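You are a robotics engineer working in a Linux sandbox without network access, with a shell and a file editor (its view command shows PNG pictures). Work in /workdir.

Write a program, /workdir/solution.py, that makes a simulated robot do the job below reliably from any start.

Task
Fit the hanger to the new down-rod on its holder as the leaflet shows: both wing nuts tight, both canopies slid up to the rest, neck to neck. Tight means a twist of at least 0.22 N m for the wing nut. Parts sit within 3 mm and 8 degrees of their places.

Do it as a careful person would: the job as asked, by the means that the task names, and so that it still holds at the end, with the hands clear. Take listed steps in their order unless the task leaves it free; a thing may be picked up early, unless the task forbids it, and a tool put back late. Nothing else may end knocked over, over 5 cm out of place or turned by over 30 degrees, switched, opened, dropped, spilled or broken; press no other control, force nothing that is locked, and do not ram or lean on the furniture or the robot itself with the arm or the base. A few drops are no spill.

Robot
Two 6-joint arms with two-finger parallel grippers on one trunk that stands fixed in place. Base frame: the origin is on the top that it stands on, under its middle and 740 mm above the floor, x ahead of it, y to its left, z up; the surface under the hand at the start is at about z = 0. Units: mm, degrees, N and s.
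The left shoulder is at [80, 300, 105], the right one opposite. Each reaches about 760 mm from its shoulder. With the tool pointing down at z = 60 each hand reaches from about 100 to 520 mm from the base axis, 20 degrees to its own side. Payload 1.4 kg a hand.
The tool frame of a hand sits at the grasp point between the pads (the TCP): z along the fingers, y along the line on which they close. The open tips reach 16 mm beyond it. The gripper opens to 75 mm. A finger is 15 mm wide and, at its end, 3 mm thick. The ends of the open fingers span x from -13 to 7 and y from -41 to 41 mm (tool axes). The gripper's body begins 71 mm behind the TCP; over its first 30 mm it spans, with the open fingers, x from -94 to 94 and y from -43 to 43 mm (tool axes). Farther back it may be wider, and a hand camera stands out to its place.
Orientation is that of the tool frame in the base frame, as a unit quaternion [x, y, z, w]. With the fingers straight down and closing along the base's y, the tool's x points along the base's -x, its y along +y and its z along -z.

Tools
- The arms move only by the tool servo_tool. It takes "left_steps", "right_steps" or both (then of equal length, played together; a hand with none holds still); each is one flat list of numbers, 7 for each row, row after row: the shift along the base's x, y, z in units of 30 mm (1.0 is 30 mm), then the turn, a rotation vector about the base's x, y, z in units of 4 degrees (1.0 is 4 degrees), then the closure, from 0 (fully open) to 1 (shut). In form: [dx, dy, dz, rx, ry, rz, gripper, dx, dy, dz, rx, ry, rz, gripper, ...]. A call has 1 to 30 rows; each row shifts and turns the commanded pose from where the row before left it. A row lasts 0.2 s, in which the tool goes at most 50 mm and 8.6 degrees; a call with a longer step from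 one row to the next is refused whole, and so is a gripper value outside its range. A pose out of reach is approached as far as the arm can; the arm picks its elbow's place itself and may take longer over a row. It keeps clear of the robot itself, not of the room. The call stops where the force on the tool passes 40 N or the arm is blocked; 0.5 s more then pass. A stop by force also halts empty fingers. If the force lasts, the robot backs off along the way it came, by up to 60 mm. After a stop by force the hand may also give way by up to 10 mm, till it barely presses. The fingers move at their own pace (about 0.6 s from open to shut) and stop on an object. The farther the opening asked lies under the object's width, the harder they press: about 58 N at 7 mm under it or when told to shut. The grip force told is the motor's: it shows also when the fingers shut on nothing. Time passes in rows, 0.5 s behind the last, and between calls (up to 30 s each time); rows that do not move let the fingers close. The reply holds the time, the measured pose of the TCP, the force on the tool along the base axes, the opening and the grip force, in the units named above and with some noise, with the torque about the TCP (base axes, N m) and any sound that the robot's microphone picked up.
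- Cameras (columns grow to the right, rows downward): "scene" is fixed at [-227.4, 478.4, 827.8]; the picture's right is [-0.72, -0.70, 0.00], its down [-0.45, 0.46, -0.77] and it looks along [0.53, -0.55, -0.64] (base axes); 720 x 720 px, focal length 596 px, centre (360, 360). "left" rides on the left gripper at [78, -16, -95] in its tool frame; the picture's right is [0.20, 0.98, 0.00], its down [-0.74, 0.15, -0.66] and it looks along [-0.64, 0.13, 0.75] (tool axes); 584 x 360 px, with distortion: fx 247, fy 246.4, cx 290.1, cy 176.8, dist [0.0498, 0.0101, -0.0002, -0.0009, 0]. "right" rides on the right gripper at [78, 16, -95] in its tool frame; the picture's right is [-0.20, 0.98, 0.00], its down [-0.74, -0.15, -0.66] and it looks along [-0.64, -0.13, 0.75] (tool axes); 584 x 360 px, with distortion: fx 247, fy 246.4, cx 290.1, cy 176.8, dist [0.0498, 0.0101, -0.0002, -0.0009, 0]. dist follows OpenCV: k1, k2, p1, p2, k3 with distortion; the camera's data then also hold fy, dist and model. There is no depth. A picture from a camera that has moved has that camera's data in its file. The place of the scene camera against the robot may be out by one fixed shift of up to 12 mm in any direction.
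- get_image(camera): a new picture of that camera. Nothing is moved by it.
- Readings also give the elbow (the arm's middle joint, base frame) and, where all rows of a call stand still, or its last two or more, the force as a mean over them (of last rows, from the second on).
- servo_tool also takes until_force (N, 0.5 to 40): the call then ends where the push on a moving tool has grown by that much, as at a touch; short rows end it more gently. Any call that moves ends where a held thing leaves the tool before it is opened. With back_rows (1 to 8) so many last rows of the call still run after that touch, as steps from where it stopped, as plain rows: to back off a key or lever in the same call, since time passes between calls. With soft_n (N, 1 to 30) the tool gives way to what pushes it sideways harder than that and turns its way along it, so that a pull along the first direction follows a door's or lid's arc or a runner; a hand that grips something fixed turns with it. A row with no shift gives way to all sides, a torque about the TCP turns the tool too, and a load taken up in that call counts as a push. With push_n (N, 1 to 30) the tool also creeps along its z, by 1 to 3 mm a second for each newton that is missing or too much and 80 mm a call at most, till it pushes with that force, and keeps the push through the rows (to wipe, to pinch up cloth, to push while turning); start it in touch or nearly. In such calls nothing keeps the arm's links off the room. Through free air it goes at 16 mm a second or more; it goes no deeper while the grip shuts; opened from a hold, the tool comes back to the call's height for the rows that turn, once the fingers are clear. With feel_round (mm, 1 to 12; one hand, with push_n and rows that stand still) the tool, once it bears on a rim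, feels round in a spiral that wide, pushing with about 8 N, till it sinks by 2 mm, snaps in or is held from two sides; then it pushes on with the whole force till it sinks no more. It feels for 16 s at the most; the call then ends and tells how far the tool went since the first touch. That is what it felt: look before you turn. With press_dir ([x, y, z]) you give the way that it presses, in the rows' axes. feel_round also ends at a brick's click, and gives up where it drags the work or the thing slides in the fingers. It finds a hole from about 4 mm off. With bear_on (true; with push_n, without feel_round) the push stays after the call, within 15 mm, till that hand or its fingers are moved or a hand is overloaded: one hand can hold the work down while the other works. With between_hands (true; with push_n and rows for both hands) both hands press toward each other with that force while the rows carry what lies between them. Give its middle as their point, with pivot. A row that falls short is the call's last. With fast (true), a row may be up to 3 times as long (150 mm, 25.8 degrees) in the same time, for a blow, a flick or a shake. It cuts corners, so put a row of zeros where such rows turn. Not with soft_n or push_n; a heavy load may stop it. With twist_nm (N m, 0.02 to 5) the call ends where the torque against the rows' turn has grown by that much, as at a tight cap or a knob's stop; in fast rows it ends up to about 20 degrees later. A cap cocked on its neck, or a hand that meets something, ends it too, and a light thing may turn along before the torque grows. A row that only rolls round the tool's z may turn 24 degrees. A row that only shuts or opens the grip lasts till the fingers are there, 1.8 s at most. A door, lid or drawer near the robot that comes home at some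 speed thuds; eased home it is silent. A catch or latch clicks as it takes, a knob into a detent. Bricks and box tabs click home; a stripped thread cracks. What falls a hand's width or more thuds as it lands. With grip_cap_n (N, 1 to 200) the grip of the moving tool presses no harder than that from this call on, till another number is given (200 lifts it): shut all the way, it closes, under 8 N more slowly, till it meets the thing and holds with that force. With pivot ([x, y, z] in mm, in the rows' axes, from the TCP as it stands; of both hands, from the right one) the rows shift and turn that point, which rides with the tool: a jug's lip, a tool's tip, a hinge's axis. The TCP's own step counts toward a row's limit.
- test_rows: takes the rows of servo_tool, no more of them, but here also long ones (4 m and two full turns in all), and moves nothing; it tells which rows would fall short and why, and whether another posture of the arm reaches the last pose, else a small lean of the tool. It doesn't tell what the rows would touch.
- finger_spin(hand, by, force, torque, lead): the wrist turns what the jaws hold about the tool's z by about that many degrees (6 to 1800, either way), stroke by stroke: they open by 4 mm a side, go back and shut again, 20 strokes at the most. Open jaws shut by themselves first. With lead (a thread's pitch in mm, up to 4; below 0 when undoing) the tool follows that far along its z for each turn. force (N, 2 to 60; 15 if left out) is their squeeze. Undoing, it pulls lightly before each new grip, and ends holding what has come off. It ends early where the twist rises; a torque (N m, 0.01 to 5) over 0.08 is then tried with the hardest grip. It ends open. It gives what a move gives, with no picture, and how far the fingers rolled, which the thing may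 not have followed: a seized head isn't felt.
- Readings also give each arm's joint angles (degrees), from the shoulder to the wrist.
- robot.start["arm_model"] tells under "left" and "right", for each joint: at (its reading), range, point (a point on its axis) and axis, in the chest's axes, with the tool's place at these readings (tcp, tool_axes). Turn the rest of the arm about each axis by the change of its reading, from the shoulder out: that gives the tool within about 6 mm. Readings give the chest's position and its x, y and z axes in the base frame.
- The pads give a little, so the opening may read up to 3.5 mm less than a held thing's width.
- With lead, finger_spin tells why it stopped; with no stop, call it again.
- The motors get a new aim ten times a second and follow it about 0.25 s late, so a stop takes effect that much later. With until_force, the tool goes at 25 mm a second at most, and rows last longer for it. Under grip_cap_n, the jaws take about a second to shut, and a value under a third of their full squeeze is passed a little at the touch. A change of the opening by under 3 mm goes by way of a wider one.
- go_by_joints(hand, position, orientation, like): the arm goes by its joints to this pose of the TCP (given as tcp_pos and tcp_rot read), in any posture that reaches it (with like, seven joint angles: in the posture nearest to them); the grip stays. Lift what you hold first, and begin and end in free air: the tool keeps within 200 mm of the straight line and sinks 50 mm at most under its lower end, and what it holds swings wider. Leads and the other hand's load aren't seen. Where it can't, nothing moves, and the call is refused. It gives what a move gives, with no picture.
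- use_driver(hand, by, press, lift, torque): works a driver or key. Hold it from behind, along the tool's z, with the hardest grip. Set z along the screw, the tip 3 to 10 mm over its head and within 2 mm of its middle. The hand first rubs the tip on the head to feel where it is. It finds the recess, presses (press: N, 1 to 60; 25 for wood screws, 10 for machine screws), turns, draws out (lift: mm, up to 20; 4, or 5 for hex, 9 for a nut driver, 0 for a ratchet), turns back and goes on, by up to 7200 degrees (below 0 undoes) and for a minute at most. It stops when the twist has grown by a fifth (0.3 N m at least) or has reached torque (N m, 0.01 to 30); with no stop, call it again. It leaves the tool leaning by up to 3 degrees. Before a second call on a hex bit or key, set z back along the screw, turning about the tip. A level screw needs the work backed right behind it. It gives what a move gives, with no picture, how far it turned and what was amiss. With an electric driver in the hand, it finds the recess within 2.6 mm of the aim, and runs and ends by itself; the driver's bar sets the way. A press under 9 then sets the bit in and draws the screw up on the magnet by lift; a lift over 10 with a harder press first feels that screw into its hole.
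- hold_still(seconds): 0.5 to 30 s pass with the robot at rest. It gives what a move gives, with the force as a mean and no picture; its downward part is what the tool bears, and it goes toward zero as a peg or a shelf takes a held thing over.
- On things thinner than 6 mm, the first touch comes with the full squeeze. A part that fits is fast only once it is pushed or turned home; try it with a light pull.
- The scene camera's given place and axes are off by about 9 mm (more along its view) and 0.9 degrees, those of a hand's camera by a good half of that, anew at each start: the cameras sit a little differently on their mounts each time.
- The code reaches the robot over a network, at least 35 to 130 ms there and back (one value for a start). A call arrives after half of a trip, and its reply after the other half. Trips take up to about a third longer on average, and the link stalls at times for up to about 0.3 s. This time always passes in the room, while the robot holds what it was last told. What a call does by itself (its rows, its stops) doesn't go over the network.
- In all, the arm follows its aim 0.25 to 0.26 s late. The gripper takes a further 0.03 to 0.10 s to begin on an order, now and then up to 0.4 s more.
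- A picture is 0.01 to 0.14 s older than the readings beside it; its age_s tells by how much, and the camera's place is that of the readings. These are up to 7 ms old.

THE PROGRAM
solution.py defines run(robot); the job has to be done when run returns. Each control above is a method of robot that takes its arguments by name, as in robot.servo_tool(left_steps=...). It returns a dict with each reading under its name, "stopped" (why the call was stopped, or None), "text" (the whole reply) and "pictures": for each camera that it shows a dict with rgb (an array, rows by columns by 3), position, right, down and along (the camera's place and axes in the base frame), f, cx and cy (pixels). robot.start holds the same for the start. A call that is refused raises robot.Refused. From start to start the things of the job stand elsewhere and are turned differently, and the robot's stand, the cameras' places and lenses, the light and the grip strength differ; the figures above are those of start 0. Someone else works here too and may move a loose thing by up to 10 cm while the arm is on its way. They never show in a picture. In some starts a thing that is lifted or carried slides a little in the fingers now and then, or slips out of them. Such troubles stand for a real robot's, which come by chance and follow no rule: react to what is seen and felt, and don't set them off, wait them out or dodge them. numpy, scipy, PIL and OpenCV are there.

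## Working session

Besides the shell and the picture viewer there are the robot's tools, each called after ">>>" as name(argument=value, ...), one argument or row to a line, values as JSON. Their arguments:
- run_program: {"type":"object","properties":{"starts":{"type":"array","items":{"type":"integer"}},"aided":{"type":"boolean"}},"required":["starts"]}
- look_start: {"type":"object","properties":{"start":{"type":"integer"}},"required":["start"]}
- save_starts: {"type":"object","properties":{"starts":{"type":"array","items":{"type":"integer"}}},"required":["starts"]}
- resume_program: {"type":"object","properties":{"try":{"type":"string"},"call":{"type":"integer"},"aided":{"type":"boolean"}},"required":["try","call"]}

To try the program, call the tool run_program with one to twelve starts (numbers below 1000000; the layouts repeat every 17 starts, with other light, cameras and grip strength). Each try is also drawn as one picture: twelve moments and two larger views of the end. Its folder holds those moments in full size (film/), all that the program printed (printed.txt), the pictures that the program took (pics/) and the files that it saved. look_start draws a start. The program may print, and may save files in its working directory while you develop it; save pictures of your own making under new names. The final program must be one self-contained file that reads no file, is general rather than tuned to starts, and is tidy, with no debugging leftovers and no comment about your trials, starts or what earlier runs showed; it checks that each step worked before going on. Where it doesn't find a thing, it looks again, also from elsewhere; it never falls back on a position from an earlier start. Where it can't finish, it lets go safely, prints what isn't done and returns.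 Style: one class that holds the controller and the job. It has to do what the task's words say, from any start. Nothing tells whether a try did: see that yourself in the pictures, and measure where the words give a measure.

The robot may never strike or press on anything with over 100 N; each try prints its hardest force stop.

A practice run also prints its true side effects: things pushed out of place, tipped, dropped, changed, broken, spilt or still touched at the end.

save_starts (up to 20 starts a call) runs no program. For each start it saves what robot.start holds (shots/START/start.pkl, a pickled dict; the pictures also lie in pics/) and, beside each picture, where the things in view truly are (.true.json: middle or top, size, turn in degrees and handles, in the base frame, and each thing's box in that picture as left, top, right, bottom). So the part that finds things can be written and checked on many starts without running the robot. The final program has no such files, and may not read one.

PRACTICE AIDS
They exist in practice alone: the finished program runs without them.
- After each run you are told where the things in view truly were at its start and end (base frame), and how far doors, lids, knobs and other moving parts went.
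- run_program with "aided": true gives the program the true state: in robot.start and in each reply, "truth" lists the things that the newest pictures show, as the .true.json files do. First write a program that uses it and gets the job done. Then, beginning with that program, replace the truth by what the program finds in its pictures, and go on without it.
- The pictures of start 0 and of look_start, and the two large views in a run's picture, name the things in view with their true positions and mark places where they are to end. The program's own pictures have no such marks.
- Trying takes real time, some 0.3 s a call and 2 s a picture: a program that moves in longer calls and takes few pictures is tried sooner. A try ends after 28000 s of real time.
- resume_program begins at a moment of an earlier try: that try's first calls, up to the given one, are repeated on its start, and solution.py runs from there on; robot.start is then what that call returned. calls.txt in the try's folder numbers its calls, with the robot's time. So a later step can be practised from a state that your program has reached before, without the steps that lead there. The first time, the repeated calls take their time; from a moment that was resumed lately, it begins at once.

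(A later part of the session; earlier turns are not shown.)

```bash
cd /workdir && sed -n 1,420p src/e_job.py
```

```text
# --------------------------------------------------------------------------
# The controller and the job
# --------------------------------------------------------------------------

DEAD_BAND = np.array([0.07, 0.23, 0.16, 0.42, 0.38, 0.45])
LEAST_STEP = np.array([0.02, 0.02, 0.025, 0.04, 0.05, 0.12])
STIFFNESS = np.radians([80, 80, 80, 10, 10, 10])
BASE_PLAY = 0.12
WRIST_PLAY = np.array([0, 0, 0, 0.2, 0.2, 0])
# An arm's errors: joint offsets, give under gravity, passing slack, and its foot's shift and tilt.
OFFSETS, GIVE, SLACK, FOOT = slice(0, 6), slice(6, 12), slice(12, 18), slice(18, 23)
USUAL_ERRORS = np.r_[np.zeros(6), 0, 0.035, 0.07, 0.15, 0.2, 0, np.zeros(8), -1, 0, -0.6]
ERROR_SIZES = np.r_[1.6, 1.6, 1.8, 2.8, 2.6, 2.8, 0.001, 0.015, 0.05, 0.12, 0.15, 0.1,
                    0.11, 0.07, 0.08, 0.09, 0.09, 0.12, 9, 3, 2, 0.3, 0.4]
STAND_SIZES = np.array([14.0, 14.0, 1.0])
WATCHED = slice(-6, None)
VIEW_NOISE = spread_of(0.15, 0.15, 0.15, 0.04, 0.04, 0.04)
GRIP_DOUBT = spread_of(0.6, 0.3, 0.6, 0.7, 1.5, 1.5)
SLIDE = spread_of(3, 0.3, 3, 1, 7, 1)
BOLT_PLAY = np.c_[spread_of(0.25, 0.25, 0.1, 0, 0, 1), [0.3, 0, 0, 0, 0.8, 0], [0, -0.3, 0, 0.8, 0, 0]]
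ROD_PLAY = np.c_[spread_of(0.3, 0.4, 0.3, 0.05, 1, 0.01), [0.8, 0, 0, 0, 0, 0.34]]
PARKED = np.array([70.0, -25, 105, 70, 0, 0])
TIGHT = 0.4
UNSEEN = block(-380, 200, -740, 360, 0, 48)
UNDER_SHELF = block(88, 275, -349, 35, 0, 60)
WORKROOM = block(-45, 45, -420, 30, 0, 130)
ROD_ROOM = block(-42, 42, -425, REST_END, 0, 100)
SPOTS = lattice(np.arange(-370, 211, 20), np.arange(-710, 331, 20), [14])
# Offsets for one try after another: along and across the line of sight, and for a bolt's head about its shank.
PECKS = np.array([[0, 0, 0], [0, 0, 0], [1, 0, 0], [-1, 0, 0], [0, 0.9, 10], [0, -0.9, -10], [0, 0, 20], [2, 0, 0],
                  [-2, 0, 0], [1, 1, -20], [-1, -1, 10], [1, -1, -10], [-1, 1, 30], [0, 0, 0]])


class Trouble(Exception):
    """A step did not work as meant."""


class Missing(Trouble):
    """A part is not where it was last seen."""


class HangerFitter:
    """All poses are kept in the bench's frame; only readings and aims are in the robot's base frame."""

    def __init__(self, robot):
        self.robot = robot
        self.errors = np.r_[np.zeros(3), USUAL_ERRORS, USUAL_ERRORS, np.zeros(6)]
        self.sizes = np.r_[STAND_SIZES, ERROR_SIZES, ERROR_SIZES, np.zeros(6)]
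        self.watched = None
        self.doubt = np.diag(self.sizes ** 2)
        self.arms = {}
        for k, hand in enumerate(HANDS):
            reading = self.reading_in(robot.start, hand)
            self.arms[hand] = Record(
                name=hand, index=3 + len(ERROR_SIZES) * k + np.arange(len(ERROR_SIZES)), aim=reading, closure=0.0,
                joints=joints_for(ROOTS[hand], reading), play=0.0, expected=reading, trimming=0.3,
                load=None, parked=PARKED * [1 - 2 * k, 1, 1, 1, 1, 1],
                given_mount=inverse(reading) @ camera_of(robot.start["pictures"][hand]), mount=None,
                lens=lens_of(robot.start["pictures"][hand]))
        self.note(robot.start)
        self.things, self.fitted, self.chance = [], [None] * len(STEPS), np.random.default_rng(0)
        self.searching, self.last_seen, self.misses, self.upset, self.setbacks = True, None, [], False, 0

    @property
    def bolts(self):
        return self.fitted[:2]

    @property
    def rod(self):
        return self.fitted[4]

    def is_fitted(self, thing):
        return any(thing is other for other in self.fitted)

    # ---- where the arms truly are ----

    @staticmethod
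    def reading_in(reply, hand):
        return pose(reply[hand + "_tcp_pos"], Rotation.from_quat(reply[hand + "_tcp_rot"]).as_matrix())

    def note(self, reply):
        self.reply = reply
        for hand, arm in self.arms.items():
            self.note_pose(arm, self.reading_in(reply, hand))
            arm.width = reply[hand + "_gripper_width"]
            arm.force = np.array(reply[hand + "_contact_force"])

    def note_pose(self, arm, reading):
        """Take a new reading; what was known of the joints' slack fades as they move."""
        joints = joints_for(ROOTS[arm.name], reading)
        keep = np.ones(len(self.errors))
        keep[arm.index[SLACK]] = np.exp(-np.abs(joints - arm.joints).max() / 25 - np.abs(joints - arm.joints) / 8)
        self.errors *= keep
        self.doubt = self.doubt * np.outer(keep, keep) + np.diag((1 - keep ** 2) * self.sizes ** 2)
        arm.play = np.clip(arm.play + joints[0] - arm.joints[0], -BASE_PLAY, BASE_PLAY)
        arm.joints, arm.reading = joints, reading

    def root(self, arm, errors=None):
        errors = self.errors if errors is None else errors
        foot = errors[arm.index[FOOT]]
        stand = pose((*errors[:2], 0), turn(Z, errors[2]))
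        return stand @ ROOTS[arm.name] @ pose(foot[:3], turn([*foot[3:], 0]))

    def joint_errors(self, arm, joints, errors=None):
        own = (self.errors if errors is None else errors)[arm.index]
        torques = gravity_torques(joints)
        return own[OFFSETS] + own[GIVE] * torques + own[SLACK] + WRIST_PLAY * np.tanh(torques / 0.15)

    def posture(self, arm, errors=None):
        return arm.joints + self.joint_errors(arm, arm.joints, errors) - arm.play * np.eye(6)[0]

    def tool(self, arm, errors=None):
        return tool_at(self.root(arm, errors), self.posture(arm, errors))

    def picture(self, arm):
        picture = self.robot.get_image(camera=arm.name)["pictures"][arm.name]
        self.note_pose(arm, camera_of(picture) @ inverse(arm.given_mount))
        view = Record(rgb=picture["rgb"], lens=lens_of(picture), camera=arm.mount, fields={}, width=arm.width, arm=arm)
        view.hidden = None if arm.mount is None else gripper_mask(view, np.eye(4), arm.width)
        return view

    def find_mount(self, arm, views):
        """Where the camera sits on the gripper, from the fingers in views at several openings."""
        def rim(line):
            return (line.materials[:, 0] != line.materials[:, 1]) & (line.points[:, 2] > -45)

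        shifts, scores = lattice(*[np.arange(-15, 15.1, 1.5)] * 3), 0
        for view in views:
            view.camera = arm.given_mount
            line = outline(view, finger_mesh(view.width), np.eye(4))
            line = subset(line, rim(line) & (line.points[:, 2] > -25))
            scores = scores + edge_scores(view, line.points - shifts[:, None], line.normals, 3).sum(1)
        centre = pose(arm.given_mount[:3, 3])
        found = fit(views, [placed(finger_mesh(view.width), inverse(centre)) for view in views], centre,
                    spread_of(4, 4, 4, 0.3, 0.3, 0.3), (5, 3, 2, 2), keep=lambda line: rim(
                        Record(materials=line.materials, points=apply(centre, line.points))),
                    errors=np.r_[-shifts[scores.argmax()] / 4, 0, 0, 0])
        arm.mount = centre @ inverse(found.frame) @ arm.given_mount
        return found.share

    def camera_slopes(self, arm, point):
        """How a point that rides with the camera moves and turns with each of the errors."""
        tool, slopes = self.tool(arm), np.zeros((6, len(self.errors)))
        rider = inverse(tool) @ pose(point)
        for k in (0, 1, 2, *arm.index):
            errors = self.errors.copy()
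            errors[k] += 0.01
            slopes[:, k] = difference(self.tool(arm, errors) @ rider, tool @ rider) / 0.01
        return slopes

    def unsureness(self, arm):
        """How far the tool may be from where it is thought to be."""
        slopes = self.camera_slopes(arm, self.tool(arm)[:3, 3])[:3]
        return min(1.5 * np.sqrt(np.linalg.eigvalsh(slopes @ self.doubt @ slopes.T)[-1]), 35.0)

    def absorb(self, found, slopes, spread, doubt):
        """Update the errors from a fit within the spread, whose pose depends on them by the slopes."""
        gain = doubt @ np.linalg.solve(spread, slopes).T
        self.errors = self.errors + gain @ found.errors
        self.doubt = doubt - gain @ (np.eye(6) - found.doubt) @ gain.T
        if self.watched:
            self.watched.frame = nudged(self.watched.frame, self.errors[WATCHED])
            self.watched.spread = root_of(self.doubt[WATCHED, WATCHED])
        self.errors[WATCHED] = 0

    def place_camera(self, arm, view):
        """Set the view's camera from the readings, and improve it and the arm's errors from the bench's edges."""
        camera = view.camera = self.tool(arm) @ arm.mount
        centre = pose(camera[:3, 3])
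        slopes = -self.camera_slopes(arm, camera[:3, 3])
        mesh, around = placed(BENCH_MESH, inverse(centre)), self.scenery(bench=False)
        more = np.zeros(len(self.errors))
        more[arm.index] = 0.3 * ERROR_SIZES
        best = None
        for doubt in (self.doubt, self.doubt + np.diag(more ** 2)):
            spread = root_of(slopes @ doubt @ slopes.T + VIEW_NOISE ** 2)
            found = fit_bench(view, mesh, centre, spread, around)
            needed = max(np.interp(found.loose, (1.5, 5), (0.45, 0.6)), best[0].share + 0.1 if best else 0)
            if found.share > needed and found.support > np.interp(found.loose, (1.5, 8), (20, 110)):
                best = found, slopes, spread, doubt
            if found.loose > 8 or found.share > 0.58 or found.total < 200:
                break
        view.anchored = best is not None
        view.found = best[0] if best else found  #dev
        if best:
            self.absorb(*best)
            view.camera = nudged(camera, -best[2] @ best[0].errors)
        view.tool = view.camera @ inverse(arm.mount)
        return view

    def scenery(self, without=(), bench=True):
        meshes = [placed(thing.kind.mesh, thing.frame) for thing in self.things
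                  if not any(thing is skipped for skipped in without)] + [BENCH_MESH] * bench
        return joined(*meshes) if meshes else None

    def look(self, arm):
        view = self.picture(arm)
        self.carry_along(arm, self.tool(arm))
        self.place_camera(arm, view)
        self.carry_along(arm, view.tool)
        return view

    @staticmethod
    def carry_along(arm, tool):
        if arm.load:
            arm.load.thing.frame = tool @ arm.load.grip

    def calibrate(self):
        """Find the cameras' true mounts from pictures of the fingers at several openings."""
        views = {hand: [] for hand in HANDS}
        for closure in (0.0, 0.5, 0.8, 1.0):
            rows = [0.0] * 6 + [closure]
            self.note(self.robot.servo_tool(left_steps=rows * 3, right_steps=rows * 3))
            for hand, arm in self.arms.items():
                arm.closure = closure
                views[hand].append(self.picture(arm))
        for hand, arm in self.arms.items():
            self.find_mount(arm, views[hand])

    # ---- moving ----

    def send(self, arm, aims, still=0, **options):
        """Play a row for each aim, then rows that stand still. False where the robot stopped short."""
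        rows, last = [], arm.aim
        for aim in aims:
            step = difference(aim, last)
            count = int(max(np.linalg.norm(step[:3]) / 48, np.linalg.norm(step[3:]) / 8.4)) + 1
            rows += [np.r_[step[:3] / 30 / count, step[3:] / 4 / count, arm.closure]] * count
            last = aim
        rows += [np.r_[np.zeros(6), arm.closure]] * still
        for first in range(0, len(rows), 30):
            steps = {arm.name + "_steps": np.concatenate(rows[first:first + 30]).tolist()}
            self.note(self.robot.servo_tool(**steps, **options))
            if self.reply["stopped"] or "out of reach" in self.reply["text"]:
                arm.aim, arm.trimming = arm.reading, 0.6
                return False
        arm.aim = last
        return True

    def follow(self, arm, postures, still=0, **options):
        """Go through true postures, each joint's aim leading by what friction and the load's weight hold it back."""
        wanted = postures - self.joint_errors(arm, postures)
        wanted = postures - self.joint_errors(arm, wanted)
        aims, last, play, way = [], arm.joints - arm.play * np.eye(6)[0], arm.play, np.zeros(6)
        for joints in wanted:
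            moving = np.abs(joints - last) > LEAST_STEP
            way, last = np.where(moving, np.sign(joints - last), way), np.where(moving, joints, last)
            play = way[0] * BASE_PLAY if way[0] else play
            aims.append(joints + way * DEAD_BAND + play * np.eye(6)[0])
        if arm.load:
            aims -= gravity_torques(postures, [(6, arm.load.thing.kind.mass, arm.load.grip[:3, 3])]) / STIFFNESS
        arm.expected = tool_at(ROOTS[arm.name], wanted[-1] + play * np.eye(6)[0])
        arm.way = way  #dev
        return self.send(arm, tool_at(ROOTS[arm.name], np.clip(aims, JOINT_LOW + 0.5, JOINT_HIGH - 0.5)), still, **options)

    def trim(self, arm):
        """At rest in free air: rows are relative, so take a share of the miss as an error in the aim kept track of."""
        miss = difference(arm.reading, arm.expected)
        arm.aim = nudged(arm.aim, arm.trimming * np.clip(miss, -4, 4))
        arm.trimming = max(arm.trimming / (1 + arm.trimming), 0.12)

    def other(self, arm):
        return self.arms[HANDS[arm.name == "left"]]

    def stand(self):
        return pose((*self.errors[:2], 0), turn(Z, self.errors[2]))

    def obstacles(self, arm, without=(), planning=False):
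        """All that this arm must keep off; when planning, the other arm counts as parked."""
        other = self.other(arm)
        loads = [held.load.thing for held in self.arms.values() if held.load]
        things = [moved(thing.kind.solids, thing.frame) for thing in self.things
                  if not any(thing is skipped for skipped in (*without, *loads))]
        links = link_frames(self.root(other), other.parked if planning else self.posture(other))
        return np.concatenate([BENCH_SOLIDS, moved(ROBOT_SOLIDS, self.stand()), arm_solids(links), *things]
                              + [UNSEEN] * self.searching)

    def balls(self, arm):
        balls = gripper_balls(arm.name, arm.width)
        if arm.load:
            own = arm.load.thing.kind.balls
            balls = np.r_[balls, np.c_[apply(arm.load.grip, own[:, :3]), own[:, 3]]]
        return balls

    def travel(self, arm, goal):
        """Go to a tool pose through free air, the slower the nearer anything is, and come to rest there."""
        root, balls, solids = self.root(arm), self.balls(arm), self.obstacles(arm)
        path = free_path(root, self.posture(arm), joints_for(root, goal), balls, solids, 22 + self.unsureness(arm),
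                         self.joint_errors(arm, arm.joints))
        if path is None:
            raise Trouble("no free way")
        tools = tool_at(root, path)
        lengths = np.linalg.norm(np.diff(carried(tools, balls), axis=0), axis=2).max(1)
        turns = np.linalg.norm(turn_of(tools[1:, :3, :3] @ tools[:-1, :3, :3].transpose(0, 2, 1)), axis=1)
        speeds = np.clip(8 + 1.2 * clearance(root, path, balls, solids), 10, 45)
        times = np.r_[0, np.cumsum(np.maximum(lengths / speeds[1:], turns / 7.5))]
        ramp = np.linspace(0, 1, int(times[-1]) + 4)[1:]
        ramp = np.cumsum(np.minimum(np.minimum(ramp, ramp[::-1]) * len(ramp) / 3, 1))
        postures = np.stack([np.interp(ramp / ramp[-1] * times[-1], times, column) for column in path.T], 1)
        if not self.follow(arm, postures, 3):
            raise Trouble("the arm was stopped on its way")
        self.trim(arm)

    def park(self, arm):
        if np.abs(self.posture(arm) - arm.parked).max() > 5:
            self.travel(arm, tool_at(self.root(arm), arm.parked))

    def glide(self, arm, goal, speed=6.0, still=0):
        """Go straight to a tool pose, by speed millimetres a row."""
        step = difference(goal, self.tool(arm))
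        count = int(max(np.linalg.norm(step[:3]), 2 * np.linalg.norm(step[3:])) / speed) + 1
        postures = joints_for(self.root(arm), between(self.tool(arm), goal, count))
        if not self.follow(arm, postures, still):
            raise Trouble("the hand was stopped")
        self.carry_along(arm, self.tool(arm))

    def hover(self, arm, goal, speed=6.0):
        """Go straight to a tool pose in free air and come to rest there."""
        self.glide(arm, goal, speed, still=3)
        self.trim(arm)

    def set_jaws(self, arm, opening, still=2, **options):
        arm.closure = float(np.clip(1 - opening / OPEN, 0, 1))
        self.send(arm, [], still, **options)

    def shut(self, arm, force):
        for _ in range(4):
            before = arm.width
            self.set_jaws(arm, 0, still=2, grip_cap_n=force)
            if abs(arm.width - before) < 0.5 or self.reply[arm.name + "_gripper_force"] > 0.5 * min(force, 50):
                break

    # ---- choosing poses ----

    def reach_costs(self, arm, tools):
        """The postures for tool poses, and a cost that grows as they near the joints' limits."""
        joints = joints_for(self.root(arm), tools)
        margin = joint_margin(joints - self.joint_errors(arm, arm.joints))
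        return joints, np.where(margin > 3, np.maximum(14 - margin, 0) ** 2 / 40, np.inf)

    def pose_costs(self, arm, stages, opening, solids):
        """Costs for hands that pass through stages: pairs of tool poses and the gap wanted there."""
        balls = gripper_balls(arm.name, opening)
        stages = [(*self.reach_costs(arm, tools), gap) for tools, gap in stages]
        costs = np.max([cost for _, cost, _ in stages], 0)
        for joints, _, wanted in stages:
            left = np.flatnonzero(np.isfinite(costs))
            if len(left):
                unique, back = np.unique(joints[left].round(2), axis=0, return_inverse=True)
                gaps = clearance(self.root(arm), unique, balls, solids, spare=4.0)[back.ravel()]
                costs[left] += np.where(gaps > 1.2, 3 * np.maximum(1 - gaps / wanted, 0) ** 2, np.inf)
        return costs

    def can_reach(self, arm, tool, opening, thing, give):
        """Whether the hand, if raised by give, could still stand at this pose around the thing."""
        joints = joints_for(self.root(arm), shifted(tool, give * Z))
        gap = clearance(self.root(arm), joints, gripper_balls(arm.name, opening), self.obstacles(arm, [thing]))[0]
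        return gap > 0.5 and joint_margin(joints - self.joint_errors(arm, arm.joints)) > 1

    def lookouts(self, arm, points, near, far, unlike=(), steep=50):
        """Batches of tool poses from which the camera sees one of the points, the handiest first.

        Those that look along a direction in unlike come last.
        """
        chance, count = self.chance, 4000
        points = np.atleast_2d(points)[chance.integers(len(np.atleast_2d(points)), size=count)]
        towards = unit(np.c_[chance.uniform(-1, 1, (count, 2)) * np.tan(np.radians(steep)), -np.ones(count)])
        rays = unit(np.c_[chance.uniform(-0.35, 0.35, count), chance.uniform(-0.45, -0.12, count), np.ones(count)])
        frames = []
        for ahead, other in ((towards, chance.normal(size=(count, 3))), (rays, X)):
            aside = unit(np.cross(ahead, other))
            frames.append(np.stack([aside, np.cross(ahead, aside), ahead], -1))
        cameras, ranges = np.tile(np.eye(4), (count, 1, 1)), chance.uniform(near, far, count)
        cameras[:, :3, :3] = frames[0] @ frames[1].transpose(0, 2, 1)
        cameras[:, :3, 3] = points - towards * ranges[:, None]
        tools = cameras @ inverse(arm.mount)
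        joints, costs = self.reach_costs(arm, tools)
        costs += self.effort(arm, joints) + (ranges - near) / 40 + 6 * (1 + towards[:, 2])
        for direction in unlike:
            costs += 8 * np.maximum(1 - np.degrees(np.arccos(np.clip(towards @ direction, -1, 1))) / 35, 0)
        order = np.argsort(costs)[:min(np.isfinite(costs).sum(), 600)]
        balls, solids, gap = self.balls(arm), self.obstacles(arm), 18 + self.unsureness(arm)
        for first in range(0, len(order), 50):
            batch = order[first:first + 50]
            sight = points[batch, None] - towards[batch, None] * np.linspace(12, near, 25)[:, None]
            free = gaps_to(BENCH_SOLIDS, sight, np.linspace(1, 10, 25)) > 0
            free &= clearance(self.root(arm), joints[batch], balls, solids) > gap
            if free.any():
                yield tools[batch[free]]

    def effort(self, arm, joints):
        return np.abs((joints - self.posture(arm)) * [1, 1, 1, 0.6, 0.6, 0.4]).max(-1) / 40

    def holds_for(self, arm, thing, frame, solids):
        """The grasps of the thing lying at this frame that the arm can make: holds in its frame, widths and costs."""
        tools, widths = grasps_of(thing.kind, frame)
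        costs = (np.degrees(np.arccos(-tools[:, 2, 2].clip(-1, 1))) / 35) ** 2
        for width in set(widths):
            own = tools[widths == width]
            costs[widths == width] += self.pose_costs(arm, visits(own, 25 * Z), width + thing.kind.slack, solids)
        grasps = Record(holds=inverse(frame) @ tools, widths=widths, leads=np.tile(Z, (len(tools), 1)), costs=costs)
        return subset(grasps, np.isfinite(costs))

    def awkward_holds_for(self, arm, thing, solids):
        """The same for the best few grasps in any attitude."""
        kind, grasps = thing.kind, awkward_grasps(thing.kind, thing.frame, self.chance)
        costs = grasps.costs + self.reach_costs(arm, grasps.tools)[1]
        costs[carried(grasps.tools, gripper_balls(arm.name, 30)[::7])[..., 2].min(1) < -2] = np.inf
        grasps = subset(grasps, np.argsort(costs)[:min(np.isfinite(costs).sum(), 2500)])
        for width in set(grasps.widths):
            own = grasps.widths == width
            stages = visits(grasps.tools[own], leads=grasps.leads[own])
            grasps.costs[own] += self.pose_costs(arm, stages, width + kind.slack, solids)
        best = np.argsort(grasps.costs)[:min(np.isfinite(grasps.costs).sum(), 150)]
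        best = (k for k in best if fits_between(kind, thing.frame, grasps.tools[k], grasps.widths[k], grasps.leads[k], solids))
        grasps.holds = inverse(thing.frame) @ grasps.tools
        return subset(grasps, list(islice(best, 25)))

    def sight_costs(self, arm, marks, tools):
        """How badly the camera sees marks (poses, marks, 3) from these tool poses: aslant, or not at all."""
```

```bash
cd /workdir && sed -n 420,830p src/e_job.py
```

```text
        """How badly the camera sees marks (poses, marks, 3) from these tool poses: aslant, or not at all."""
        cameras = tools @ arm.mount
        sights = marks - cameras[:, None, :3, 3]
        seen = in_frame(arm.lens, to_pixels(arm.lens, sights @ cameras[:, :3, :3]), 30)
        return (6 * (1 + unit(sights)[..., 2]) + 3 * ~seen).mean(1)

    def plan(self, arm, thing, grasps, target, solids):
        """The best of these grasps with which the arm takes the thing to the target, or None."""
        kind, best = thing.kind, None
        goals = np.concatenate([frame @ kind.symmetries[:None if target.any_way_round else 1] for frame in target.frames])
        for width in set(grasps.widths):
            own = subset(grasps, grasps.widths == width)
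            ends = (goals[:, None] @ own.holds).reshape(-1, 4, 4)
            stages = visits(ends, -target.way * (target.entry + target.approach))
            stages += [(turned(np.eye(4), turn(Z, -angle), target.marks[0]) @ stages[0][0], 6)
                       for angle in np.arange(target.sweep, 0, -30)]
            costs = self.pose_costs(arm, stages, width + kind.slack - 2, solids)
            if target.care:
                costs += target.care * self.sight_costs(arm, target.marks[None], ends)
            costs = costs.reshape(len(goals), -1) + own.costs
            goal, hold = np.unravel_index(costs.argmin(), costs.shape)
            if costs.min() < (best.cost if best else np.inf):
                best = Record(arm=arm, thing=thing, target=target, cost=costs.min(), hold=own.holds[hold], width=width,
                              lead=own.leads[hold], goal=goals[goal], aside=np.zeros(3), awkward=False)
        return best

    def best_plan(self, thing, grasps, targets, solids):
        """The best plan of both arms; the later targets are second choices."""
        best = None
        for rank, target in enumerate(targets):
            for hand, arm in self.arms.items():
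                if len(grasps[hand].holds) and (best is None or best.cost > 1.5 * rank):
                    plan = self.plan(arm, thing, grasps[hand], target, solids[hand])
                    if plan and (best is None or plan.cost + 1.5 * rank < best.cost):
                        best, plan.cost = plan, plan.cost + 1.5 * rank
        return best

    def free_spots(self, thing):
        """Places on the mat with room around them, the roomiest and handiest first."""
        spots = lattice(np.arange(-300, -40, 20), np.arange(-620, 380, 20), [20])
        solids = np.r_[self.obstacles(self.arms["left"], [thing], planning=True), WORKROOM]
        room = distances(solids, spots * [1, 1, 0.2]).min(0) - min(thing.kind.radius, 60)
        reach = np.min([np.abs(np.linalg.norm(spots - self.root(arm)[:3, 3], axis=1) - 370)
                        for arm in self.arms.values()], 0)
        merit = np.minimum(room, 60) - reach / 5 - np.linalg.norm(spots - thing.frame[:3, 3], axis=1) / 20
        chosen = []
        for spot in spots[np.argsort(-merit)][:(room > 12).sum()]:
            if room[(spots == spot).all(1)][0] > 12 and all(np.linalg.norm(spot - other) > 70 for other in chosen):
                chosen.append(spot)
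        return np.array(chosen) * [1, 1, 0]

    def staging_plan(self, thing, grasps, targets, solids, limit):
        """A plan to lay the thing down where it can be taken anew for the targets, at a cost under the limit."""
        kind, best, found = thing.kind, None, 0
        rest = kind.rests[kind is CANOPY]
        for spot in self.free_spots(thing)[:6]:
            for yaw in range(0, 1 if kind.turns > 2 and kind is not CANOPY else 360, 30):
                frame = pose(spot, turn(Z, yaw)) @ rest
                if distances(solids["left"], apply(frame, kind.corners[::5])).min() < 8:
                    continue
                anew = {hand: self.holds_for(arm, thing, frame, solids[hand]) for hand, arm in self.arms.items()}
                second = self.best_plan(thing, anew, targets, solids)
                if second and second.cost < limit:
                    first = self.best_plan(thing, grasps, [on_mat([frame])], solids)
                    if first and max(first.cost, second.cost) < limit:
                        found += 1
                        first.cost += second.cost
                        best = first if best is None or first.cost < best.cost else best
            if found > 2 or best and best.cost < 6:
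                break
        return best

    def rescue_plan(self, thing, grasps, solids):
        """A plan to bring the thing to a roomy spot, turned towards lying flat as far as the hand can."""
        kind, axes, best = thing.kind, thing.frame[:3, :3], None
        up = np.sign(axes[2, 2]) * Z if kind.flips else Z
        righting = turn_of(turn_onto(axes[:, 2], up)) * all(kind is not other for other in (CANOPY, ROD, BOLT))
        spots = self.free_spots(thing)[:3]
        for left in np.arange(0, np.linalg.norm(righting) + 5, 10) if len(spots) else ():
            leaning = turn(righting, 1 - left / max(np.linalg.norm(righting), 1)) @ axes
            rest = pose((0, 0, 1.5 - (kind.corners @ leaning[2]).min()), leaning)
            frames = [pose(spot, turn(Z, yaw)) @ rest for spot in spots for yaw in range(0, 360, 20)]
            plan = self.best_plan(thing, grasps, [on_mat(frames, False)], solids)
            if plan and (best is None or plan.cost + left / 5 < best.cost):
                best, plan.cost, plan.awkward = plan, plan.cost + left / 5, True
        return best

    def options(self, things):
        for thing in things:
            solids = {hand: self.obstacles(arm, [thing], planning=True) for hand, arm in self.arms.items()}
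            yield thing, {hand: self.holds_for(arm, thing, thing.frame, solids[hand]) for hand, arm in self.arms.items()}, solids

    def choose(self, things, targets, straight=True):
        """Which of the things to take and how: straight to a target if that is easy, else to a better place."""
        options = list(self.options(things))
        plans = [self.best_plan(thing, grasps, targets, solids) for thing, grasps, solids in options if straight]
        direct = cheapest(plans)
        if direct and (direct.cost < 7 or direct.thing.moves):
            return direct
        options.sort(key=lambda option: min(np.min(own.costs, initial=99) for own in option[1].values()))
        for thing, grasps, solids in options:
            if any(len(own.holds) for own in grasps.values()):
                staging = self.staging_plan(thing, grasps, targets, solids, direct.cost - 1 if direct else np.inf)
                if staging:
                    return staging
        return direct or cheapest(self.rescue_plan(
            thing, {hand: self.awkward_holds_for(arm, thing, solids[hand]) for hand, arm in self.arms.items()}, solids)
            for thing, _, solids in options)

    # ---- looking over the bench ----

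    def find_stand(self):
        """Where the robot stands at the bench, roughly, from the scene camera."""
        picture = self.robot.get_image(camera="scene")["pictures"]["scene"]
        found = find_bench(Record(rgb=picture["rgb"], lens=lens_of(picture), camera=camera_of(picture), hidden=None,
                                  fields={}))
        stand = inverse(found.frame)
        self.errors[:3] = *stand[:2, 3], heading(stand[:3, 0])
        return found.share

    def sights(self, arm, view, cameras, spots):
        """How well cameras with this view's lens and fingers would see each spot, from 0 to 1."""
        local = (spots - cameras[:, None, :3, 3]) @ cameras[:, :3, :3]
        pixels, ranges = to_pixels(view.lens, local), np.linalg.norm(local, axis=2)
        seen = (local[..., 2] > 20) & in_frame(view.lens, pixels, 15)
        seen &= sample(cv2.dilate(view.hidden, np.ones((21, 21))), pixels, cv2.INTER_NEAREST) == 0
        solids = np.r_[BENCH_SOLIDS, moved(ROBOT_SOLIDS, self.stand())]
        some = seen.any(0)
        seen[:, some] &= ~screened(solids[solids[:, 2] > 19], cameras[:, :3, 3], spots[some])
        steep = (cameras[:, 2:3, 3] - spots[:, 2]) / ranges
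        return seen * np.clip((420 - ranges) / 100, 0, 1) * np.clip((steep - 0.4) / 0.2, 0, 1)

    def best_lookout(self, arm, view, spots, needs, unlike=()):
        """The tool pose that shows most of what is still needed of the spots, and how much that is."""
        batches = list(self.lookouts(arm, spots[needs > 0], 200, 310, unlike, steep=40))
        if not batches:
            return None, 0
        tools = np.concatenate(batches)[:250]
        gains = np.minimum(self.sights(arm, view, tools @ arm.mount, spots[needs > 0]), needs[needs > 0]).sum(1)
        merits = gains / (4 + self.effort(arm, joints_for(self.root(arm), tools)))
        for direction in unlike:
            merits *= np.clip(np.linalg.norm((tools @ arm.mount)[:, :3, 2] - direction, axis=1) / 0.6, 0.05, 1)
        return tools[merits.argmax()], gains[merits.argmax()]

    def look_from(self, arm, tool):
        """Go to a tool pose and look; the view also tells what is known to stand in it, apart from the wood."""
        self.travel(arm, tool)
        view = self.look(arm)
        links = [arm_solids(link_frames(self.root(own), self.posture(own))) for own in (arm, self.other(arm))]
        solids = np.concatenate([ROOM_SOLIDS, moved(ROBOT_SOLIDS, self.stand()), links[0][:2], links[1]])
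        view.screens = joined(solid_mesh(solids), *[placed(thing.kind.mesh, thing.frame) for thing in self.fitted if thing])
        view.screens.materials[:] = OTHER
        return view

    def try_look(self, arm, tool):
        """The view from a tool pose in a list, which is empty where the arm does not get there."""
        try:
            return [self.look_from(arm, tool)]
        except Trouble as trouble:
            self.say("no look", trouble)  #dev
            self.setbacks += 1
            if self.setbacks > 30:
                raise
            return []

    def anchor(self, arm):
        """Learn the arm's errors from views of the wooden fixtures from several sides."""
        edges = BENCH_MESH.edges[BENCH_MESH.edges[..., 2].min(1) > 1]
        lengths = np.linalg.norm(edges[:, 1] - edges[:, 0], axis=1)
        edges = edges[self.chance.choice(len(edges), 300, p=lengths / lengths.sum())]
        marks = edges[:, 0] + self.chance.uniform(size=(300, 1)) * (edges[:, 1] - edges[:, 0]) + Z
        self.set_jaws(arm, 0)
        view, views, tried = self.picture(arm), [], []
        for _ in range(10):
            tool, _ = self.best_lookout(arm, view, marks, np.ones(len(marks)), tried)
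            for view in [] if tool is None else self.try_look(arm, tool):
                tried.append(view.camera[:3, 2])
                views += [view] * view.anchored
            if len(views) == 3:
                return views
        raise Trouble("the holder is not seen")

    def survey(self, spots, views=(), times=2.0):
        """Take pictures till each spot has been seen so many times, as far as the arms can."""
        views, needs = list(views), np.full(len(spots), times)
        for view in views:
            needs -= self.sights(view.arm, view, view.camera[None], spots)[0]
        reaches = {hand: np.linalg.norm(spots - self.root(arm)[:3, 3], axis=1) for hand, arm in self.arms.items()}
        for arm in self.arms.values():
            own = (reaches[arm.name] < 700) & (reaches[arm.name] <= reaches[self.other(arm).name])
            view = None
            while (own * needs).max() > 0.3 and len(views) < 40:
                if view is None:
                    self.park(self.other(arm))
                    self.set_jaws(arm, 0)
                    view = self.picture(arm)
                tool, gain = self.best_lookout(arm, view, spots, own * needs)
                if gain < min(7, len(spots) / 20):
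                    break
                for view in self.try_look(arm, tool):
                    views.append(view)
                    needs -= self.sights(arm, view, view.camera[None], spots)[0]
        return views

    def close_views(self, point, count=2):
        """Pictures of a point from nearby and from different sides, by the nearer arm if it can."""
        views = []
        for arm in sorted(self.arms.values(), key=lambda arm: np.linalg.norm(self.root(arm)[:3, 3] - point)):
            while len(views) < count:
                self.park(self.other(arm))
                tools = next(self.lookouts(arm, point, 140, 260, [unit(point - view.camera[:3, 3]) for view in views]), None)
                if tools is None:
                    break
                arm.closure = 1.0
                views += self.try_look(arm, tools[0])
        return views

    def lacking(self, kind):
        return sum(step.kind is kind for step in STEPS) - sum(thing.kind is kind for thing in self.things)

    def add_part(self, stock, kind, found, views):
        """Enter a part that was found, unless a known one lies there or it has been sought there in vain before."""
        place = found.frame[:3, 3]
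        taken = any(distances(moved(thing.kind.solids, thing.frame), place[None]).min() < 3 * (thing.kind is kind) - 1
                    or thing.kind is kind and np.linalg.norm(thing.frame[:3, 3] - place) < 8 for thing in self.things)
        if taken or sum(missed is kind and np.linalg.norm(at - place) < 8 for missed, at in self.misses) > 1:
            return
        if kind is BOLT:
            found.frame = find_flats(views_on(views, kind, found.frame, self.scenery()), found.frame, self.scenery(), 1)
        spread = spread_of(2, 2, 2, 4, 4, 4) if found.leaning else spread_of(2, 2, 0.6, 0.6, 0.6, 4)
        spread[3:] *= min(1, 30 / kind.radius)
        if kind is ROD:
            spread = widened(spread, seen_from(found.frame, spread_of(0, 0, 0, 4, 0, 0)))
        self.things.append(thing_of(kind, found.frame, spread))
        cross_out(stock, self.things[-1])
        self.say("found", kind.name, found.frame[:3, 3], found.share, found.leaning)  #dev

    def take_stock(self, views, spots):
        """Add the lacking parts that the views show among the spots; doubtful ones are looked at more closely."""
        stock = colour_map(views, spots)
        for thing in self.things:
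            cross_out(stock, thing)
        for kind in filter(self.lacking, KINDS):
            doubtful = []
            for proposal in islice(proposals(stock, kind), self.lacking(kind) + 4):
                found = identify(views, kind, proposal, self.scenery())
                if found and found.share > 0.56 and not found.leaning and kind is not ROD:
                    self.add_part(stock, kind, found, views)
                elif found and found.share > 0.25:
                    doubtful.append((found.share * proposal.score, proposal, found))
                if self.lacking(kind) <= sum(found.share > 0.5 for *_, found in doubtful):
                    break
            for _, proposal, found in sorted(doubtful, key=lambda entry: -entry[0]):
                place = found.frame[:3, 3]
                if self.lacking(kind) and all(np.linalg.norm(place - thing.frame[:3, 3]) > 10 for thing in self.things):
                    self.say("doubtful", kind.name, place, found.share, proposal.score, found.leaning)  #dev
                    if kind is ROD:
                        close = [view for end in (-X, X) for view in self.close_views(apply(found.frame, ROD_HOLE * end))]
                        found = close and find_holes(close, found.frame, self.scenery())
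                    else:
                        close = self.close_views(place)
                        found = identify(close, kind, proposal, self.scenery())
                    if found and found.share > 0.4:
                        self.add_part(stock, kind, found, close)

    def find_parts(self, views=()):
        """Search till all parts are known, first around the place where one was lost."""
        solids = np.r_[BENCH_SOLIDS[BENCH_SOLIDS[:, 2] > 25], moved(ROBOT_SOLIDS, self.stand()), UNDER_SHELF]
        spots = SPOTS[distances(solids, SPOTS).min(0) > 8]
        apart = 0 * spots[:, 0] if self.last_seen is None else np.linalg.norm((spots - self.last_seen)[:, :2], axis=1)
        for radius in (2000, 2000) if self.last_seen is None else (125, 260, 2000):
            self.searching = any(map(self.lacking, KINDS))
            if self.searching:
                self.take_stock(self.survey(spots[apart < radius], views), spots[apart < radius])
                views = ()
        if any(map(self.lacking, KINDS)):
            self.misses = []
        self.searching, self.last_seen = False, None

    # ---- seeing parts closely ----

    def watch(self, thing):
        """Carry this thing's pose along with the arms' errors from now on."""
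        self.watched = thing
        self.doubt[WATCHED, :] = self.doubt[:, WATCHED] = 0
        if thing:
            self.doubt[WATCHED, WATCHED] = thing.spread @ thing.spread.T

    def refine(self, arm, thing, view, leeways=(0.0, 2.5), least=0.33):
        """Improve a resting thing's pose from the arm's newest view; False where it is not seen there."""
        if thing is not self.watched:
            self.watch(thing)
        slopes = -self.camera_slopes(arm, thing.frame[:3, 3])
        slopes[:, WATCHED] = np.eye(6)
        around, before, best = self.scenery([thing]), thing.frame, None
        for leeway in leeways:
            doubt = self.doubt.copy()
            doubt[WATCHED, WATCHED] += spread_of(leeway, leeway, 0.3 * leeway, leeway, leeway, 3 * leeway) ** 2
            spread = root_of(slopes @ doubt @ slopes.T + VIEW_NOISE ** 2)
            found = locate([view], thing.kind, thing.frame, spread, around)
            self.last = found  #dev
            if found.support > 6 and found.share > (best[0].share + 0.15 if best else least * thing.kind.contrast):
                best = found, slopes, spread, doubt
            if found.share > 0.62 * thing.kind.contrast:
                break
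        if best:
            self.absorb(*best)
            thing.frame = unspun(thing.kind, thing.frame, before)
            view.camera = self.tool(arm) @ arm.mount
        return best is not None

    def refine_grip(self, arm, view):
        """Measure how the load lies in the fingers, which it may have slid between; False where it is not seen."""
        load, kind = arm.load, arm.load.thing.kind
        fingers = finger_mesh(arm.width)
        around = joined(fingers, box(-900, 900, -900, 900, 300, 301, OTHER))
        close = Record(rgb=view.rgb, lens=view.lens, camera=arm.mount, hidden=None, fields={})
        band = np.zeros(view.rgb.shape[:2], np.uint8)
        band[int(project(close, [[-5, -40, -60], [-5, 40, -60]])[:, 1].min()) - 12:] = 1
        for pixel in outline(close, fingers, np.eye(4), placed(kind.mesh, load.grip), spacing=1).pixels:
            cv2.circle(band, tuple(pixel.round().astype(int).tolist()), 1, 1, -1)
        close.hidden = band
        found = locate([close], kind, load.taken, load.doubt, around)
        self.fits = [found]  #dev
        for scale in (1, 2.5):
            if found.share < 0.85 * load.share / scale ** 0.5:
                slid = locate([close], kind, load.taken, widened(load.doubt, scale * SLIDE), around)
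                self.fits.append(slid)  #dev
                if slid.support > 1.1 * found.support + 4 and slid.share > found.share + 0.08:
                    found, load.taken, load.doubt = slid, slid.frame, widened(slid.spread, GRIP_DOUBT)
        if found.share < 0.25 * kind.contrast:
            return False
        load.grip, load.spread = unspun(kind, found.frame, load.grip), found.spread
        load.share = max(found.share, 0.9 * load.share)
        self.carry_along(arm, self.tool(arm))
        return True

    # ---- picking up and putting in place ----

    def grasp(self, plan):
        """Close in on the plan's part by sight and take hold of it; False where it lies too differently for the plan."""
        arm, thing, kind = plan.arm, plan.thing, plan.thing.kind
        opening = plan.width + kind.slack
        self.park(self.other(arm))
        arm.closure = 1 - opening / OPEN
        self.travel(arm, backed(thing.frame @ plan.hold, 40, plan.lead))
        for distance in (min(kind.radius / 3 + 7, 18), 0):
            view = self.look(arm)
            if not self.refine(arm, thing, view):
                self.misses.append((kind, thing.frame[:3, 3]))
                raise Missing(thing)
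            if kind is BOLT:
                thing.frame = find_flats([view], thing.frame, self.scenery([thing]))
            tool = thing.frame @ plan.hold
            if not self.can_reach(arm, tool, opening, thing, 3 + thing.replans):
                thing.replans += 1
                return False
            if distance:
                self.hover(arm, backed(tool, distance, plan.lead))
        self.glide(arm, backed(tool, 3, plan.lead))
        self.glide(arm, shifted(tool, -1.3 * Z * (kind is STRAP or kind is WASHER)), speed=2.5, still=1)
        self.shut(arm, min(kind.force, 20) if plan.awkward else kind.force)
        if not self.may_hold(arm, plan.width if not plan.awkward else 0) or arm.width > opening - 2:
            raise Missing(thing)
        grip = inverse(self.tool(arm)) @ thing.frame
        grip[1, 3] = inverse(plan.hold)[1, 3]
        self.watch(None)
        arm.load = Record(thing=thing, grip=grip, taken=grip, spread=GRIP_DOUBT, share=0.95 * kind.contrast,
                          doubt=widened(GRIP_DOUBT, plan.awkward * spread_of(2, 1, 2, 10, 10, 10)), width=arm.width)
        return True

    @staticmethod
    def may_hold(arm, width):
        """Whether the opening allows for a thing of this width; the pads give, so a thin one does not show."""
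        return width < 4 or max(width - 7, 0.8) < arm.width < width + 3

    def check_load(self, arm):
        """Look at the load and measure how it lies in the fingers."""
        view = self.look(arm)
        if not (self.may_hold(arm, arm.load.width) and self.refine_grip(arm, view)):
            raise Trouble(f"the {arm.load.thing.kind.name} has slipped")
        return view

    def let_go(self, arm, frame, spread, opening):
        """Open the fingers on a load that rests at this frame, draw back and look whether it does."""
        thing = arm.load.thing
        self.set_jaws(arm, opening)
        thing.frame, thing.spread, arm.load = frame, spread, None
        self.hover(arm, backed(self.tool(arm), 40), speed=8)
        view = self.look(arm)
        if not self.refine(arm, thing, view):
            raise Missing(thing)
        return view

    def put_down(self, plan):
        arm, thing, goal = plan.arm, plan.thing, plan.goal
        self.travel(arm, shifted(goal, 18 * Z) @ inverse(arm.load.grip))
        self.refine_grip(arm, self.look(arm))
        tool = shifted(goal, -0.7 * Z) @ inverse(arm.load.grip)
        if plan.awkward:
            tool = goal @ plan.hold
            goal = tool @ arm.load.grip
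        balls = gripper_balls(arm.name, plan.width + thing.kind.slack)
        tool = shifted(tool, Z * max(0, -1 - (apply(tool, balls[:, :3])[:, 2] - balls[:, 3]).min()))
        self.glide(arm, tool, speed=3, still=2)
        thing.moves += 1
        self.let_go(arm, nearest_rest(thing.kind, goal), spread_of(2, 2, 0.3, 2, 2, 5), arm.width + thing.kind.slack)

    def measure_carriers(self, arm, view, way):
        """Find how the bolts stand in their pockets or, for what goes along it, how the rod lies."""
        for thing, play in [(self.rod, ROD_PLAY)] if way is Y else [(bolt, BOLT_PLAY) for bolt in self.bolts if bolt]:
```

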